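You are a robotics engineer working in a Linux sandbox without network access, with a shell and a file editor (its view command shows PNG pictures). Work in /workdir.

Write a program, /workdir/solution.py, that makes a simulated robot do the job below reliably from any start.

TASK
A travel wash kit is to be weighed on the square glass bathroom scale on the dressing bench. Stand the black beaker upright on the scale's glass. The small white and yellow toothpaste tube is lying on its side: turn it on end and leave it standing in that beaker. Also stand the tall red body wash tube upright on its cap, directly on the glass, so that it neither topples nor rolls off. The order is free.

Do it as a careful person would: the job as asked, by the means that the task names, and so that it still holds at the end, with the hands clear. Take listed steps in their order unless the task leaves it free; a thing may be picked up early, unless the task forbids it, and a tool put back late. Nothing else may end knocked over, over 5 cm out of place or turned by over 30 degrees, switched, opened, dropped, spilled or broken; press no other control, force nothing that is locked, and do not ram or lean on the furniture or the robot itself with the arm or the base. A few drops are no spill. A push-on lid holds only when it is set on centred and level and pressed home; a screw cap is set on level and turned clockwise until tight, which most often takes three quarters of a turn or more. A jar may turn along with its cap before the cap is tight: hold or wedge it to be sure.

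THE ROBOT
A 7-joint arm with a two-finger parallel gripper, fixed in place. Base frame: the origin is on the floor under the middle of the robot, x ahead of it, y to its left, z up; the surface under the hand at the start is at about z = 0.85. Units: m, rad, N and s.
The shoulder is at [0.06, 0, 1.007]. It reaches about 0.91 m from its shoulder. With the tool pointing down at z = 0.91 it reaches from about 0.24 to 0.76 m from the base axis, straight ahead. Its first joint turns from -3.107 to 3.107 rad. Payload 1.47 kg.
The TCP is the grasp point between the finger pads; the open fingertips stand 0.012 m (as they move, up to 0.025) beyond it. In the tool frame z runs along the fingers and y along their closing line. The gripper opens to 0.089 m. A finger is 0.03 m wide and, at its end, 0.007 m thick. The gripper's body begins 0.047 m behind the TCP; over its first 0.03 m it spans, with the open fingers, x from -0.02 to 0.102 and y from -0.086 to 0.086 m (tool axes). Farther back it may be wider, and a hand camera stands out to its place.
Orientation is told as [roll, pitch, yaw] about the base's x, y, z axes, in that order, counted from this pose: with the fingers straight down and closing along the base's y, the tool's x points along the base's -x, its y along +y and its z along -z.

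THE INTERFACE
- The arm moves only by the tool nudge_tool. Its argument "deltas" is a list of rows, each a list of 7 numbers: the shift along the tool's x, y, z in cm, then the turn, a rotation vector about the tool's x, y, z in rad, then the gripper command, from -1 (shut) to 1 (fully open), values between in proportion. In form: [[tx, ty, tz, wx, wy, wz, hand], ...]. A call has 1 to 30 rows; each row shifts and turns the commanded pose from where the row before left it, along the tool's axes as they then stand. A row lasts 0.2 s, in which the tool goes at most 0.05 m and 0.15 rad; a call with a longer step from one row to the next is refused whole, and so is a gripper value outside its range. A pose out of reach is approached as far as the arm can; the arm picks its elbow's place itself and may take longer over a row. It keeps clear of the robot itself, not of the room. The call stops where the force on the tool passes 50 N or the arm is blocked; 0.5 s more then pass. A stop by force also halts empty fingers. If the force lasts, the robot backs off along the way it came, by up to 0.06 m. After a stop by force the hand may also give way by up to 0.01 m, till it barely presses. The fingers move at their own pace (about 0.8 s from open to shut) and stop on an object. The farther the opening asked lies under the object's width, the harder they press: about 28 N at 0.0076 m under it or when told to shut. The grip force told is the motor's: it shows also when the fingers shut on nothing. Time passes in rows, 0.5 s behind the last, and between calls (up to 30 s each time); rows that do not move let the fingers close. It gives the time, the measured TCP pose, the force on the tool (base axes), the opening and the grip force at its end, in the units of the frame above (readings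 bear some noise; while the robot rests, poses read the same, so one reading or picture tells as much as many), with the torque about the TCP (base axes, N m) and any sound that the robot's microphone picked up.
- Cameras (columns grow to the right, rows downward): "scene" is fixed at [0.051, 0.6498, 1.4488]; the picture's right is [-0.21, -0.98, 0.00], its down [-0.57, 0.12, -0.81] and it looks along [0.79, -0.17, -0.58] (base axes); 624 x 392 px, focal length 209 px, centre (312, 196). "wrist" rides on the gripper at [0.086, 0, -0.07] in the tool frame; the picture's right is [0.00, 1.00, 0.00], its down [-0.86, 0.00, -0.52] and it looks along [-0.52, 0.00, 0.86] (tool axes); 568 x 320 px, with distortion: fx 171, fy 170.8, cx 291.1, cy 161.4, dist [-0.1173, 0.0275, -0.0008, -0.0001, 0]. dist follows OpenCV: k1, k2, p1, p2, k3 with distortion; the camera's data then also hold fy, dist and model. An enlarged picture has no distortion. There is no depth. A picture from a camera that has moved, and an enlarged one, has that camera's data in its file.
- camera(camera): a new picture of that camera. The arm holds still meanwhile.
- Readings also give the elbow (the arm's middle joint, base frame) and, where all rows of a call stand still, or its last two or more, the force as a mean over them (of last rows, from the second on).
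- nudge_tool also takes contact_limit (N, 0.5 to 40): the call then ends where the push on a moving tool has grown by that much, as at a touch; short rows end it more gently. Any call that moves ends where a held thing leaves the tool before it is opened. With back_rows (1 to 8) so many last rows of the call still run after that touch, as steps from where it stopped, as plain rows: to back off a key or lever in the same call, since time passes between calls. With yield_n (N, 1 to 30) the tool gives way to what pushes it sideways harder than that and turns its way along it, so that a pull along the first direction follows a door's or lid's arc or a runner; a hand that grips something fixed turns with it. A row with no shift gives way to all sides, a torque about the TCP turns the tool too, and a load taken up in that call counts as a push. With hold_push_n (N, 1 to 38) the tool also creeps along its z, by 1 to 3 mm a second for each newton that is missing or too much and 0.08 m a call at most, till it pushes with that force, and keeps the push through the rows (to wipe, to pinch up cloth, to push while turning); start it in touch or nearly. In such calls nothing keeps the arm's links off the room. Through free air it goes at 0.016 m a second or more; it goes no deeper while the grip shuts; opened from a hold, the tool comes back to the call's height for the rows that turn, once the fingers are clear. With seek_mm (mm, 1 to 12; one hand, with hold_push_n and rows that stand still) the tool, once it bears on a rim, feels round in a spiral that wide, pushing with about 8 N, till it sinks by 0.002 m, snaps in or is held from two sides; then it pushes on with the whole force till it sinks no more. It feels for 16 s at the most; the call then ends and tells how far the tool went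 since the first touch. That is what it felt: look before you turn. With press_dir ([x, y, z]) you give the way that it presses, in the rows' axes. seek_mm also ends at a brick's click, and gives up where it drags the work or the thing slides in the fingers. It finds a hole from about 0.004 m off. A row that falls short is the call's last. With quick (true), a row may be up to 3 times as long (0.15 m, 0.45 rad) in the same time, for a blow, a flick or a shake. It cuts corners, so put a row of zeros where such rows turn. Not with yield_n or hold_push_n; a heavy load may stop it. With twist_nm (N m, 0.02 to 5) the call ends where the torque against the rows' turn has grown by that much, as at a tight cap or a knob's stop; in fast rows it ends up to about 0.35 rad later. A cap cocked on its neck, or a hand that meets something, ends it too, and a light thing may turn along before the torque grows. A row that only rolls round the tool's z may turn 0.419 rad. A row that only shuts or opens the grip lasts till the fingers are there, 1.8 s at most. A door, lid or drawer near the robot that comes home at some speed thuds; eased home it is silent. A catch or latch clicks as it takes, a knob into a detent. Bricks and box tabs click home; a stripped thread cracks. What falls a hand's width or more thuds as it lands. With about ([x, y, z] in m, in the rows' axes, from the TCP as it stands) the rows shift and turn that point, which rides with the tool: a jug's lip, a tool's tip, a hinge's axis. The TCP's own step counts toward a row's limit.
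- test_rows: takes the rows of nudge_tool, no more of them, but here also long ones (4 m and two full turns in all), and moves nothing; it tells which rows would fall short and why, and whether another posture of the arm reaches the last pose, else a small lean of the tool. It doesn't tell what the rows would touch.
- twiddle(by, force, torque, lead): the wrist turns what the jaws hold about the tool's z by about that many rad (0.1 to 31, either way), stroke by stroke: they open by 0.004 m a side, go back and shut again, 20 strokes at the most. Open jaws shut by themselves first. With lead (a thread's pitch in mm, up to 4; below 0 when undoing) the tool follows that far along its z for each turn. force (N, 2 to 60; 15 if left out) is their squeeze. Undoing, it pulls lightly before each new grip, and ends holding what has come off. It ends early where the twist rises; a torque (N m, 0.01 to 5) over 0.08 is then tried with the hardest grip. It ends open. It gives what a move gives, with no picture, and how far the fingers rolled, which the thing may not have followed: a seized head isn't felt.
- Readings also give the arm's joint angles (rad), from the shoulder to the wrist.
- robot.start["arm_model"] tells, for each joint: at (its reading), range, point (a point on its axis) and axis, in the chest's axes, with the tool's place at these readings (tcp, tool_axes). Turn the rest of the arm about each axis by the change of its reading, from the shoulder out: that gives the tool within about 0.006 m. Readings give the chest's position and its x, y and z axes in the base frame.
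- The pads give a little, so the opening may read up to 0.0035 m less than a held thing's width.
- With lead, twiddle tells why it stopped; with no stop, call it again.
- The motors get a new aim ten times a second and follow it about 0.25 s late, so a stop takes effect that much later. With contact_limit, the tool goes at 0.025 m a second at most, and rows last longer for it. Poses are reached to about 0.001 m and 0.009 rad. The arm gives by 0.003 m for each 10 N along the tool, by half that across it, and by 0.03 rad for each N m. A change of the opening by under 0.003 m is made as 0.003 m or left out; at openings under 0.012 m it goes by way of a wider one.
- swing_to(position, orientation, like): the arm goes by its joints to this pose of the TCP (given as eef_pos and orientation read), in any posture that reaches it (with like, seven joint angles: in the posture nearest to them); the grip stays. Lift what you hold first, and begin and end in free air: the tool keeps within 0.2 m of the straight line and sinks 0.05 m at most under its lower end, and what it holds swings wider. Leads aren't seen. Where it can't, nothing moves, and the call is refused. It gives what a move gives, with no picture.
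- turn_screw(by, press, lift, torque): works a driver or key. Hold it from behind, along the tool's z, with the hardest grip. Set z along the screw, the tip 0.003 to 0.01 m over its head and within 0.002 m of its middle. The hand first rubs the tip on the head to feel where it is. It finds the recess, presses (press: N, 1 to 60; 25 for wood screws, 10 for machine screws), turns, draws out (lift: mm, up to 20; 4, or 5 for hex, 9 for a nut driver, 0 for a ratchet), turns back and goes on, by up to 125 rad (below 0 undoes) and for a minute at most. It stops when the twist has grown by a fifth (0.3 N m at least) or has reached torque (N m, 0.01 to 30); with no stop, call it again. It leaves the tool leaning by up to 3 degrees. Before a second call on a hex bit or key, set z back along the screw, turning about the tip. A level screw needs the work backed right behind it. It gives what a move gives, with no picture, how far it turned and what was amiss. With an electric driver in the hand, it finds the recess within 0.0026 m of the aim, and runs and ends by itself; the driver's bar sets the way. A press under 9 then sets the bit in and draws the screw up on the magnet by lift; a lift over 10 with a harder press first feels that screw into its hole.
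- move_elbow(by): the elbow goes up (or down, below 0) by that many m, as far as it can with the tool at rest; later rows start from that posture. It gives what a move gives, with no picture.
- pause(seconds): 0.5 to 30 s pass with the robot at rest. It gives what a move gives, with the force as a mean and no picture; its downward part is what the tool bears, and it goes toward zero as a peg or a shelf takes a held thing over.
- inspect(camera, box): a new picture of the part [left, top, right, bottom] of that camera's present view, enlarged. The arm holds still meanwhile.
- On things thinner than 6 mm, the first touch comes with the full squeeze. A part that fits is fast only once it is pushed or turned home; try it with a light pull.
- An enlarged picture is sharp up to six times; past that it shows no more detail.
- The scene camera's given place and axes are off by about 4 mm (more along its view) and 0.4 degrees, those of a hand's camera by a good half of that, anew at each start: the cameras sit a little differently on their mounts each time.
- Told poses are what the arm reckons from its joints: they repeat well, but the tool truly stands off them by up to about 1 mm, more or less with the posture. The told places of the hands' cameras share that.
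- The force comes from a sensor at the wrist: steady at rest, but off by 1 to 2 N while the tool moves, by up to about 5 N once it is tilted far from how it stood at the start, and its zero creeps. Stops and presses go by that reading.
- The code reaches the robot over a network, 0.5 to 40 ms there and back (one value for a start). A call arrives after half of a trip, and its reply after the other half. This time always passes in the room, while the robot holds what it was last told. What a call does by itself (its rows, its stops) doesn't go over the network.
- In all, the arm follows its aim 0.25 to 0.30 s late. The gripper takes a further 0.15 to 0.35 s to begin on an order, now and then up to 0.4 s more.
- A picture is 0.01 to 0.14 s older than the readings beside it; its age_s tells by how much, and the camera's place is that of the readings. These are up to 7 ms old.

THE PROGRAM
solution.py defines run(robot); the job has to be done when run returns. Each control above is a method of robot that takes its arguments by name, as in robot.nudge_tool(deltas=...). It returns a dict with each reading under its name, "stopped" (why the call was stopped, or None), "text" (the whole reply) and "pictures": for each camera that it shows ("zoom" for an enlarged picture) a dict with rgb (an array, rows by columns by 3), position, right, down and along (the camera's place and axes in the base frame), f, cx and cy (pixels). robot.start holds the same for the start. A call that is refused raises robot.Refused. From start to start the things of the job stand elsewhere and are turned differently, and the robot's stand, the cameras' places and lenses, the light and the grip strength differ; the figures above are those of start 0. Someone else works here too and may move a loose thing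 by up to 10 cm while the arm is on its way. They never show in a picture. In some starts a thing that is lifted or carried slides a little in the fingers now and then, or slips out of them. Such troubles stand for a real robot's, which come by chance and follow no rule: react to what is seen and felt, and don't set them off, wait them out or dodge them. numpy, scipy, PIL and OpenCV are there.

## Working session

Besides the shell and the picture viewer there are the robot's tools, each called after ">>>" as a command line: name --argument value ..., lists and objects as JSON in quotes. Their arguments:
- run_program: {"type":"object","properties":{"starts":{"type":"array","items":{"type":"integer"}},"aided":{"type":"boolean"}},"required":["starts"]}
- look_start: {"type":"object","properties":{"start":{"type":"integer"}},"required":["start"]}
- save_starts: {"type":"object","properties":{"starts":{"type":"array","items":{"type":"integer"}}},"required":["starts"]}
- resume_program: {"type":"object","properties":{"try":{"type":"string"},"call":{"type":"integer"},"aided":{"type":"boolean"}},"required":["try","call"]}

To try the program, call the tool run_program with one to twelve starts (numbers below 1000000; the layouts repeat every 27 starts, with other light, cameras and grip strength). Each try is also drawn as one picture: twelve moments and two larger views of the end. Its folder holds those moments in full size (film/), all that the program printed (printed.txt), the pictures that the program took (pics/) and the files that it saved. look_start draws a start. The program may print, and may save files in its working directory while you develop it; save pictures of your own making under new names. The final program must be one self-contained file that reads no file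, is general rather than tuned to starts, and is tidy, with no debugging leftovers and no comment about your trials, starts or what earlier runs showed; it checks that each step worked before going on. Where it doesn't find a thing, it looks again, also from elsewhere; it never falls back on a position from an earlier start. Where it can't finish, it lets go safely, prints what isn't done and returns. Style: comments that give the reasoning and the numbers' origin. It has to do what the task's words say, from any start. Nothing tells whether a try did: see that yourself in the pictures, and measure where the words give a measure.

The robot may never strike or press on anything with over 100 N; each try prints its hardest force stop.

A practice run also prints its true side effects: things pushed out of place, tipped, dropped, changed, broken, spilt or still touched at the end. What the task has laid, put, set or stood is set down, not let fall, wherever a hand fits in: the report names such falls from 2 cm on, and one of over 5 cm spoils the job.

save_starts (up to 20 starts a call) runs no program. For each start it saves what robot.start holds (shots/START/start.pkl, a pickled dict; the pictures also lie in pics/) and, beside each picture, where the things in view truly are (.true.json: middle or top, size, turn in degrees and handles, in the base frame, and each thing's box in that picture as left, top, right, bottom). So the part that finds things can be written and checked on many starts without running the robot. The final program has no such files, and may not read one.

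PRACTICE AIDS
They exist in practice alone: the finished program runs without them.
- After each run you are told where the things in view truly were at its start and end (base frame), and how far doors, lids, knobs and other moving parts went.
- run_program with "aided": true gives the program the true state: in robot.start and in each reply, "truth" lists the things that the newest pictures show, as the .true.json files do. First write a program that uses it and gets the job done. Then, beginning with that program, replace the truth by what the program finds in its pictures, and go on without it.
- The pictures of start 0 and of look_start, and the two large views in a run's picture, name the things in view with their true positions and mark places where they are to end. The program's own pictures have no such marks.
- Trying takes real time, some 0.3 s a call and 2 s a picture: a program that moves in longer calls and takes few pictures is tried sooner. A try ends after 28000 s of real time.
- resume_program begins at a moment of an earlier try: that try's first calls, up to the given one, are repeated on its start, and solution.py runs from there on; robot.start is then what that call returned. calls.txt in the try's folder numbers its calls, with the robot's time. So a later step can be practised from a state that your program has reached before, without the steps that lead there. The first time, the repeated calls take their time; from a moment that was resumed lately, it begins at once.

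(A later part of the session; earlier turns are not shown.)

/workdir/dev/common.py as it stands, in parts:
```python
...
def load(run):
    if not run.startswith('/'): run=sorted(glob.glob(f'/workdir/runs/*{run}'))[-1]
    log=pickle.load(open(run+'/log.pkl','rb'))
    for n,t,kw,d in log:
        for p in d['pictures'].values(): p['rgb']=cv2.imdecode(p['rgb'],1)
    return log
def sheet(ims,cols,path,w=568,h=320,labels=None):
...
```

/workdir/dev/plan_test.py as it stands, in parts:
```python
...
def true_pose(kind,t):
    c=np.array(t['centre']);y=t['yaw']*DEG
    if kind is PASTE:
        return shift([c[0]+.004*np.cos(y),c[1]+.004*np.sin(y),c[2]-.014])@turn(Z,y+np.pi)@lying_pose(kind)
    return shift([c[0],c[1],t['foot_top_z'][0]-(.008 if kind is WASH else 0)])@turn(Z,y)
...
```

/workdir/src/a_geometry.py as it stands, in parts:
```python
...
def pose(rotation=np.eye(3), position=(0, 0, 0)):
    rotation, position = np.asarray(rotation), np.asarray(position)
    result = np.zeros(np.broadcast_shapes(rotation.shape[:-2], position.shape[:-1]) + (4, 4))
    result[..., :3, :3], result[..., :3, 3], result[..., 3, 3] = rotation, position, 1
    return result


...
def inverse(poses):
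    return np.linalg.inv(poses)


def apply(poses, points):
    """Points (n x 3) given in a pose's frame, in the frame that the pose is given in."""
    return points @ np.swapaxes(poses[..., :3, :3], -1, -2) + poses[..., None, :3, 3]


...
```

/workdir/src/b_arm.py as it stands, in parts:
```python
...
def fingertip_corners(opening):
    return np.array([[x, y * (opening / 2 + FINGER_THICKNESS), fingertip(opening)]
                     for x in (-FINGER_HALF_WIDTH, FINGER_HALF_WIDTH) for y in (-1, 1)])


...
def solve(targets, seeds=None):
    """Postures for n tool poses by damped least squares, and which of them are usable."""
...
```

View /workdir/v/a.png

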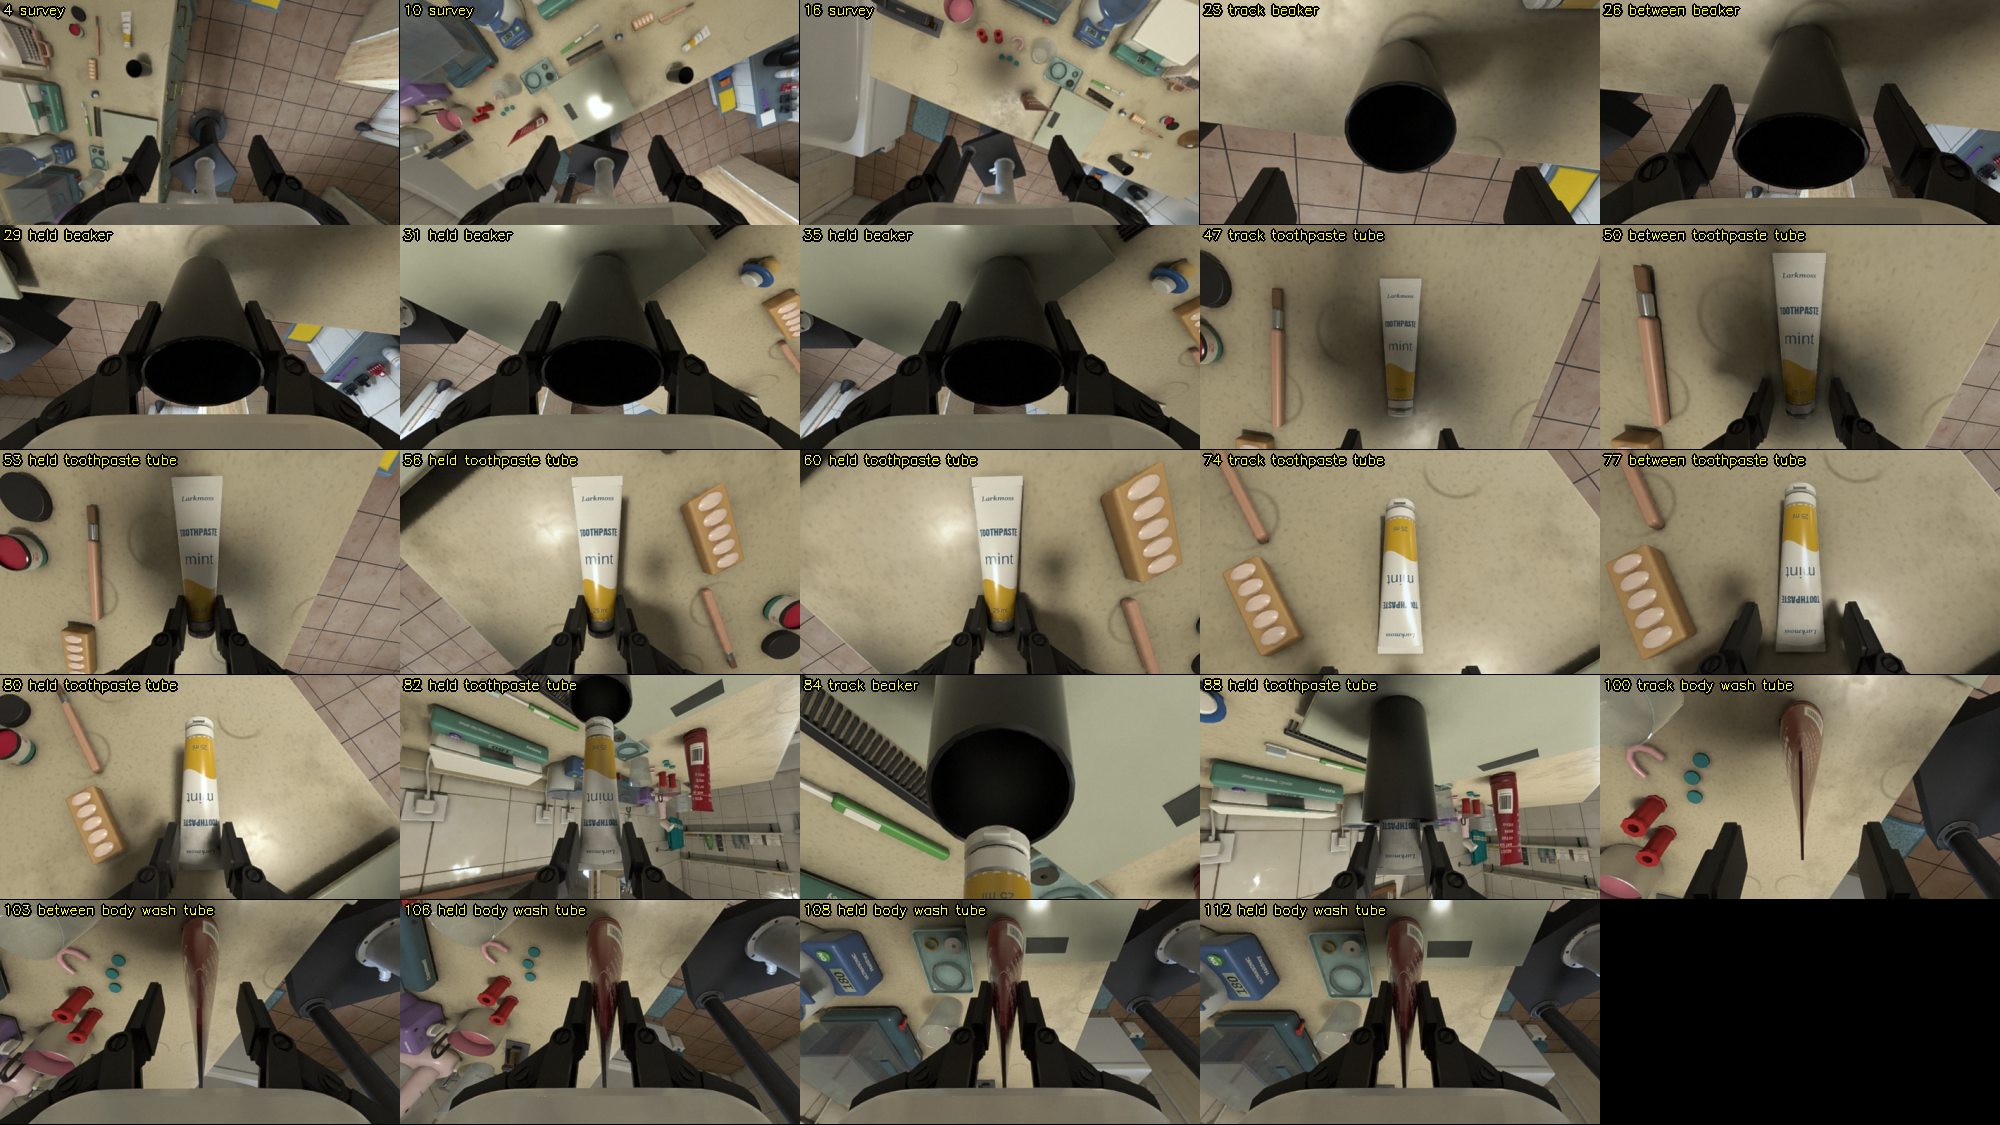

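```bash
cd /workdir/dev; python3 - <<'EOF'
from common import *
import plan_test as P
np.set_printoptions(precision=4,suppress=True)
ims=[];lab=[]
def tool(d): return P.pose(Rot.from_euler('xyz',d['orientation']).as_matrix(),d['eef_pos'])@P.TOOL_DOWN
for r,idx in(('005_start28',range(48,80)),('005_start51',range(44,80))):
    L=load(r);T=None
    for i in range(len(L)):
        n,tag,kw,d=L[i]
        if 'eef_pos' in d: T=tool(d);op=d['opening']
        if i in idx and n=='inspect' and 'tooth' in tag:
            ims.append(d['pictures']['zoom']['rgb']);lab.append(f'{r[-2:]} {i} {tag}')
            if 'between' in tag:
                th=P.true_pose(P.PASTE,d['truth']['toothpaste tube'])
                print(r,i,op,'corners in thing',P.apply(P.inverse(th)@T,P.fingertip_corners(.037)).tolist().__repr__()[:0],np.round(P.apply(P.inverse(th)@T,P.fingertip_corners(.037)),4).ravel())
sheet(ims,4,'../v/a.png',480,270,lab)
EOF
```

```text
005_start28 50 0.0624 corners in thing  [-0.0251 -0.0104  0.117   0.0259 -0.0105  0.1171 -0.025   0.0089  0.094   0.026   0.0088  0.0941]
005_start28 68 0.054 corners in thing  [-0.0267  0.0427  0.0758  0.0238  0.0428  0.0829 -0.0226  0.0489  0.0467  0.0279  0.049   0.0539]
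005_start51 48 0.0616 corners in thing  [ 0.0773  0.004   0.0291  0.027   0.0044  0.0376  0.0815 -0.0109  0.0548  0.0312 -0.0105  0.0633]
005_start51 57 0.0616 corners in thing  [ 0.0266 -0.0005  0.0944 -0.0224  0.0138  0.0941  0.0235 -0.0105  0.1225 -0.0255  0.0038  0.1223]
005_start51 74 0.0616 corners in thing  [ 0.0264 -0.0017  0.0953 -0.0226  0.0125  0.0953  0.0236 -0.0114  0.1235 -0.0254  0.0028  0.1235]
```

View /workdir/v/a.png

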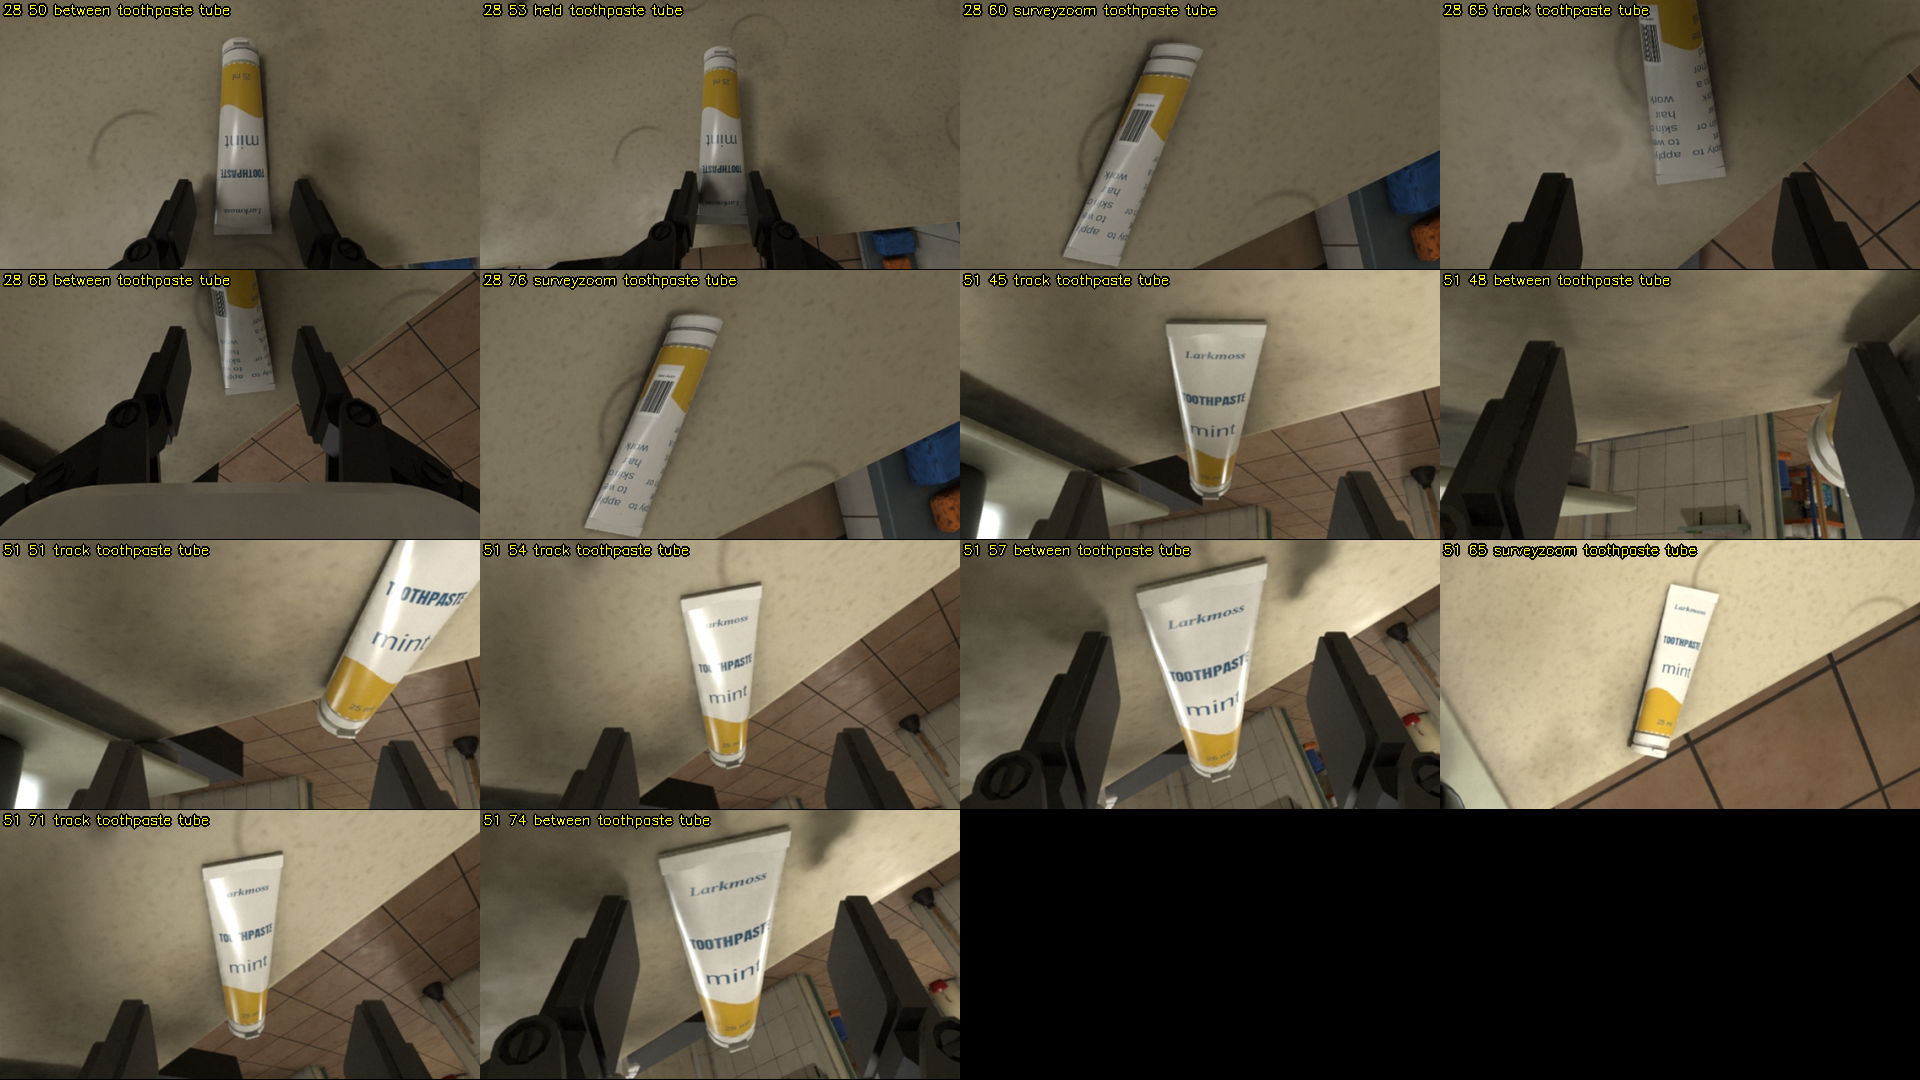

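```bash
cd /workdir/dev; python3 - <<'EOF'
from common import *
np.set_printoptions(precision=4,suppress=True)
log=dict(pickle.load(open('../runs/003_start24/log.pkl','rb')))
def ray(tag,u,v):
    c=log[tag]['pictures']['zoom'];s=c['rgb'].shape[1]/624;u*=s;v*=s
    d=c['along']+c['right']*(u-c['cx'])/c['f']+c['down']*(v-c['cy'])/c['f'];return c['position'],d/np.linalg.norm(d)
def tri(rs):
    M=0;b=0
    for p,d in rs:
        Q=np.eye(3)-np.outer(d,d);M=M+Q;b=b+Q@p
    x=np.linalg.solve(M,b);return x,[round(float(np.linalg.norm(np.cross(x-p,d))),4) for p,d in rs]
t='toothpaste tube_'
A=tri([ray(t+'0.0',389,251),ray(t+'-0.8',427,167),ray(t+'0.8',312,232)])
B=tri([ray(t+'0.0',332,276),ray(t+'-0.8',404,213),ray(t+'0.8',257,221)])
print(A,B,np.linalg.norm(A[0]-B[0]))
EOF
```

```text
(array([ 0.3586, -0.4221,  0.8549]), [0.0015, 0.0009, 0.001]) (array([ 0.3377, -0.4555,  0.8549]), [0.0011, 0.0008, 0.0011]) 0.039399939369117544
```

```bash
cd /workdir && ls -la . src dev runs && cat src/a_geometry.py
```

```text
.:
total 84
drwxr-xr-x  9 agent agent  4096 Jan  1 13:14 .
drwxr-xr-x 22 root  root   4096 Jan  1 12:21 ..
drwxr-xr-x  2 agent agent  4096 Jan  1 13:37 dev
drwxr-xr-x  2 agent agent  4096 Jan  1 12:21 pics
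drwxr-xr-x  8 agent agent  4096 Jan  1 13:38 runs
drwxr-xr-x 29 agent agent  4096 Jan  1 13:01 shots
-rw-r--r--  1 agent agent 47344 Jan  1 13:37 solution.py
drwxr-xr-x  2 agent agent  4096 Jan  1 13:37 src
drwxr-xr-x  3 agent agent  4096 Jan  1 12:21 start0
drwxr-xr-x  2 agent agent  4096 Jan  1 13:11 v

dev:
total 32
drwxr-xr-x 2 agent agent 4096 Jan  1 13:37 .
drwxr-xr-x 9 agent agent 4096 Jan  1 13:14 ..
-rw-r--r-- 1 agent agent 2218 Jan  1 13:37 aided_eyes.py
-rw-r--r-- 1 agent agent  666 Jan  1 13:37 build.py
-rw-r--r-- 1 agent agent 1277 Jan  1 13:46 common.py
-rw-r--r-- 1 agent agent 1353 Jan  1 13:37 logger.py
-rw-r--r-- 1 agent agent 2381 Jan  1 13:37 plan_test.py
-rw-r--r-- 1 agent agent 2178 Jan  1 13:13 t1.py

runs:
total 32
drwxr-xr-x 8 agent agent 4096 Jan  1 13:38 .
drwxr-xr-x 9 agent agent 4096 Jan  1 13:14 ..
drwxr-xr-x 4 agent agent 4096 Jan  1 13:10 003_start24
drwxr-xr-x 4 agent agent 4096 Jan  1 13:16 004_start3
drwxr-xr-x 4 agent agent 4096 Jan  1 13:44 005_start28
drwxr-xr-x 4 agent agent 4096 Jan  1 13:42 005_start31
drwxr-xr-x 4 agent agent 4096 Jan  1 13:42 005_start37
drwxr-xr-x 4 agent agent 4096 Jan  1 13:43 005_start51

src:
total 60
drwxr-xr-x 2 agent agent  4096 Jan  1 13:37 .
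drwxr-xr-x 9 agent agent  4096 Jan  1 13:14 ..
-rw-r--r-- 1 agent agent  8305 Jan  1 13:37 a_geometry.py
-rw-r--r-- 1 agent agent  6136 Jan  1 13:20 b_arm.py
-rw-r--r-- 1 agent agent 14969 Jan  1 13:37 c_plan.py
-rw-r--r-- 1 agent agent  2985 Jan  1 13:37 d_view.py
-rw-r--r-- 1 agent agent  4020 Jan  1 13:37 f_hand.py
-rw-r--r-- 1 agent agent  5591 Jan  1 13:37 g_job.py
"""Weigh a travel wash kit: beaker on the scale, toothpaste in the beaker, body wash beside it.

The program works in rounds. Each round it looks at the bench with the hand's camera, takes the
first thing that is not as it should be, plans a grasp and a set-down that the arm can reach
without touching anything else, and carries that out, looking again before it grips and before it
lets go. A thing that was moved, dropped or knocked over is simply found anew in the next round.

Poses are 4 x 4 matrices in the base frame; units are m, rad and N.
"""
from dataclasses import dataclass, field, replace

import cv2
import numpy as np
from scipy.spatial.transform import Rotation

X, Y, Z = np.eye(3)
DEG = np.pi / 180


class Setback(Exception):
    """A step did not go as planned; the job goes on with a new look."""


# --------------------------------------------------------------------------------------------
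# Poses
# --------------------------------------------------------------------------------------------

def pose(rotation=np.eye(3), position=(0, 0, 0)):
    rotation, position = np.asarray(rotation), np.asarray(position)
    result = np.zeros(np.broadcast_shapes(rotation.shape[:-2], position.shape[:-1]) + (4, 4))
    result[..., :3, :3], result[..., :3, 3], result[..., 3, 3] = rotation, position, 1
    return result


def turn(axis, angle):
    """The pose that turns by an angle (or by each of many) about a unit axis."""
    cross = np.cross(np.eye(3), axis)
    angle = np.asarray(angle, float)[..., None, None]
    return pose(np.eye(3) + np.sin(angle) * cross + (1 - np.cos(angle)) * (cross @ cross))


def shift(offset):
    return pose(position=offset)


def inverse(poses):
    return np.linalg.inv(poses)


def apply(poses, points):
    """Points (n x 3) given in a pose's frame, in the frame that the pose is given in."""
    return points @ np.swapaxes(poses[..., :3, :3], -1, -2) + poses[..., None, :3, 3]


def rotation_vector(poses):
    return Rotation.from_matrix(poses[..., :3, :3]).as_rotvec()


def apart(first, second):
    """Distance and angle between two poses."""
    step = inverse(first) @ second
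    return np.linalg.norm(step[:3, 3]), np.linalg.norm(rotation_vector(step))


def unit(vectors):
    return vectors / (np.linalg.norm(vectors, axis=-1, keepdims=True) + 1e-12)


def level(angle):
    """The horizontal unit vector at this heading."""
    return np.stack([np.cos(angle), np.sin(angle), np.zeros_like(angle)], -1)


def heading(vector):
    return np.arctan2(vector[..., 1], vector[..., 0])


def box_distance(overshoot):
    """Signed distance to a box, from how far a point lies beyond each pair of its faces."""
    return np.linalg.norm(np.maximum(overshoot, 0), axis=-1) + np.minimum(overshoot.max(-1), 0)


# --------------------------------------------------------------------------------------------
# The things of the job and the room
# --------------------------------------------------------------------------------------------

BENCH_Z = 0.85              # from the task
GLASS_Z = BENCH_Z + 0.025   # the scale is 25 mm high
SCALE_HALF = 0.1375         # half the side of its glass
DISPLAY_AT = 0.099          # the display's middle, from the glass's middle along the scale's x
DISPLAY_HALF = (0.015, 0.036)
BEAKER_FLOOR = 0.006        # thickness of the beaker's bottom


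@dataclass(frozen=True)
class Kind:
    """A thing's shape: elliptic rings along its z, which rises from the middle of its foot.

    A tube's foot is its cap, and its flat crimped end runs along its x. The sizes were measured
    in enlarged pictures.
    """
    name: str
    rings: tuple        # (height, half width along x, half thickness along y)
    balance: float      # height of the centre of mass
    hold_from: float    # taken up from lying, the fingers stay above this height

    @property
    def length(self):
        return self.rings[-1][0]

    @property
    def radius(self):
        return max(ring[1] for ring in self.rings)

    @property
    def middle(self):
        return np.array([[0, 0, self.length / 2]])

    def section(self, height):
        rings = np.array(self.rings)
        return np.interp(height, rings[:, 0], rings[:, 1]), np.interp(height, rings[:, 0], rings[:, 2])

    def points(self, around=12, heights=None):
        """Points on the surface, ring by ring."""
        heights = np.array([ring[0] for ring in self.rings] if heights is None else heights)[:, None]
        angles = np.arange(around) * 2 * np.pi / around
        wide, thick = self.section(heights)
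        return np.stack(np.broadcast_arrays(wide * np.cos(angles), thick * np.sin(angles), heights),
                        -1).reshape(-1, 3)


BEAKER = Kind("beaker", ((0, 0.0245, 0.0245), (0.095, 0.030, 0.030)), 0.042, 0.050)
# Standing on the beaker's floor, the toothpaste is level with the rim 0.089 m above its cap.
PASTE = Kind("toothpaste tube",
             ((0, 0.0135, 0.0135), (0.022, 0.0135, 0.0135), (0.131, 0.0195, 0.001)), 0.050, 0.094)
WASH = Kind("body wash tube",
            ((0, 0.025, 0.025), (0.025, 0.025, 0.025), (0.196, 0.037, 0.001)), 0.075, 0.080)
KINDS = (BEAKER, PASTE, WASH)   # also the order of work: the tall tube comes last, out of the way


def upright(thing):
    """Whether a thing's axis is nearer to standing than to lying."""
    return thing[2, 2] > 0.7


@dataclass
class World:
    """What has been seen so far."""
    bench: np.ndarray = None    # on the bench's front edge; x runs to the wall, y to the left
    scale: np.ndarray = None    # the middle of the glass; x runs to the display
    things: dict = field(default_factory=dict)

    def without(self, kind):
        return replace(self, things={k: v for k, v in self.things.items() if k is not kind})

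    def inside_glass(self, points):
        """How far the points lie inside the glass's outline (below 0 outside)."""
        return SCALE_HALF - np.abs(apply(inverse(self.scale), points)[..., :2]).max(-1)

    def ground(self, points):
        """Height of what a thing would rest on at these points."""
        if self.scale is None:
            return np.full(points.shape[:-1], BENCH_Z)
        return np.where(self.inside_glass(points) > 0, GLASS_Z, BENCH_Z)

    def depth(self, points):
        """How far the points lie behind the bench's front edge."""
        return apply(inverse(self.bench), points)[..., 0]

    def distance(self, points):
        """From the points to the nearest obstacle."""
        height = points[..., 2] - BENCH_Z
        if self.bench is None or self.scale is None:
            return height - WASH.length - 0.03      # the tall tube may stand anywhere
        found = [height]
        in_scale = np.abs(apply(inverse(self.scale), points))
        found.append(box_distance(np.stack(
            [in_scale[..., 0] - SCALE_HALF, in_scale[..., 1] - SCALE_HALF, points[..., 2] - GLASS_Z], -1)))
        # The front 0.29 m of the bench is working space. Behind it lie small things, then come
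        # appliances, then the wall with its cabinet; a mirror and a jug stand at the two ends.
        # Each is a block of (depth from, left of the scale from, to, height), measured in pictures.
        depth, left, _ = np.moveaxis(apply(inverse(self.bench), points), -1, 0)
        left = left - (inverse(self.bench) @ self.scale)[1, 3]
        for start, right_end, left_end, top in ((0.295, -2, 2, 0.035), (0.31, 0.22, 2, 0.09),
                                                (0.46, -2, 2, 0.22), (0.62, -2, 2, 2.0),
                                                (0.29, -2, -0.58, 0.36), (0.33, 0.65, 2, 0.36)):
            found.append(box_distance(np.stack(
                [start - depth, np.maximum(right_end - left, left - left_end), height - top], -1)))
        for kind, thing in self.things.items():
            local = apply(inverse(thing), points)
            wide, thick = kind.section(local[..., 2])
            thick = np.maximum(thick, 0.6 * wide)
            spread = np.hypot(local[..., 0], local[..., 1]) + 1e-9
            outline = spread / np.hypot(local[..., 0] / wide + 1e-9, local[..., 1] / thick)
            found.append(box_distance(np.stack(
                [spread - outline, np.abs(local[..., 2] - kind.length / 2) - kind.length / 2], -1)))
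        return np.min(found, 0)
```

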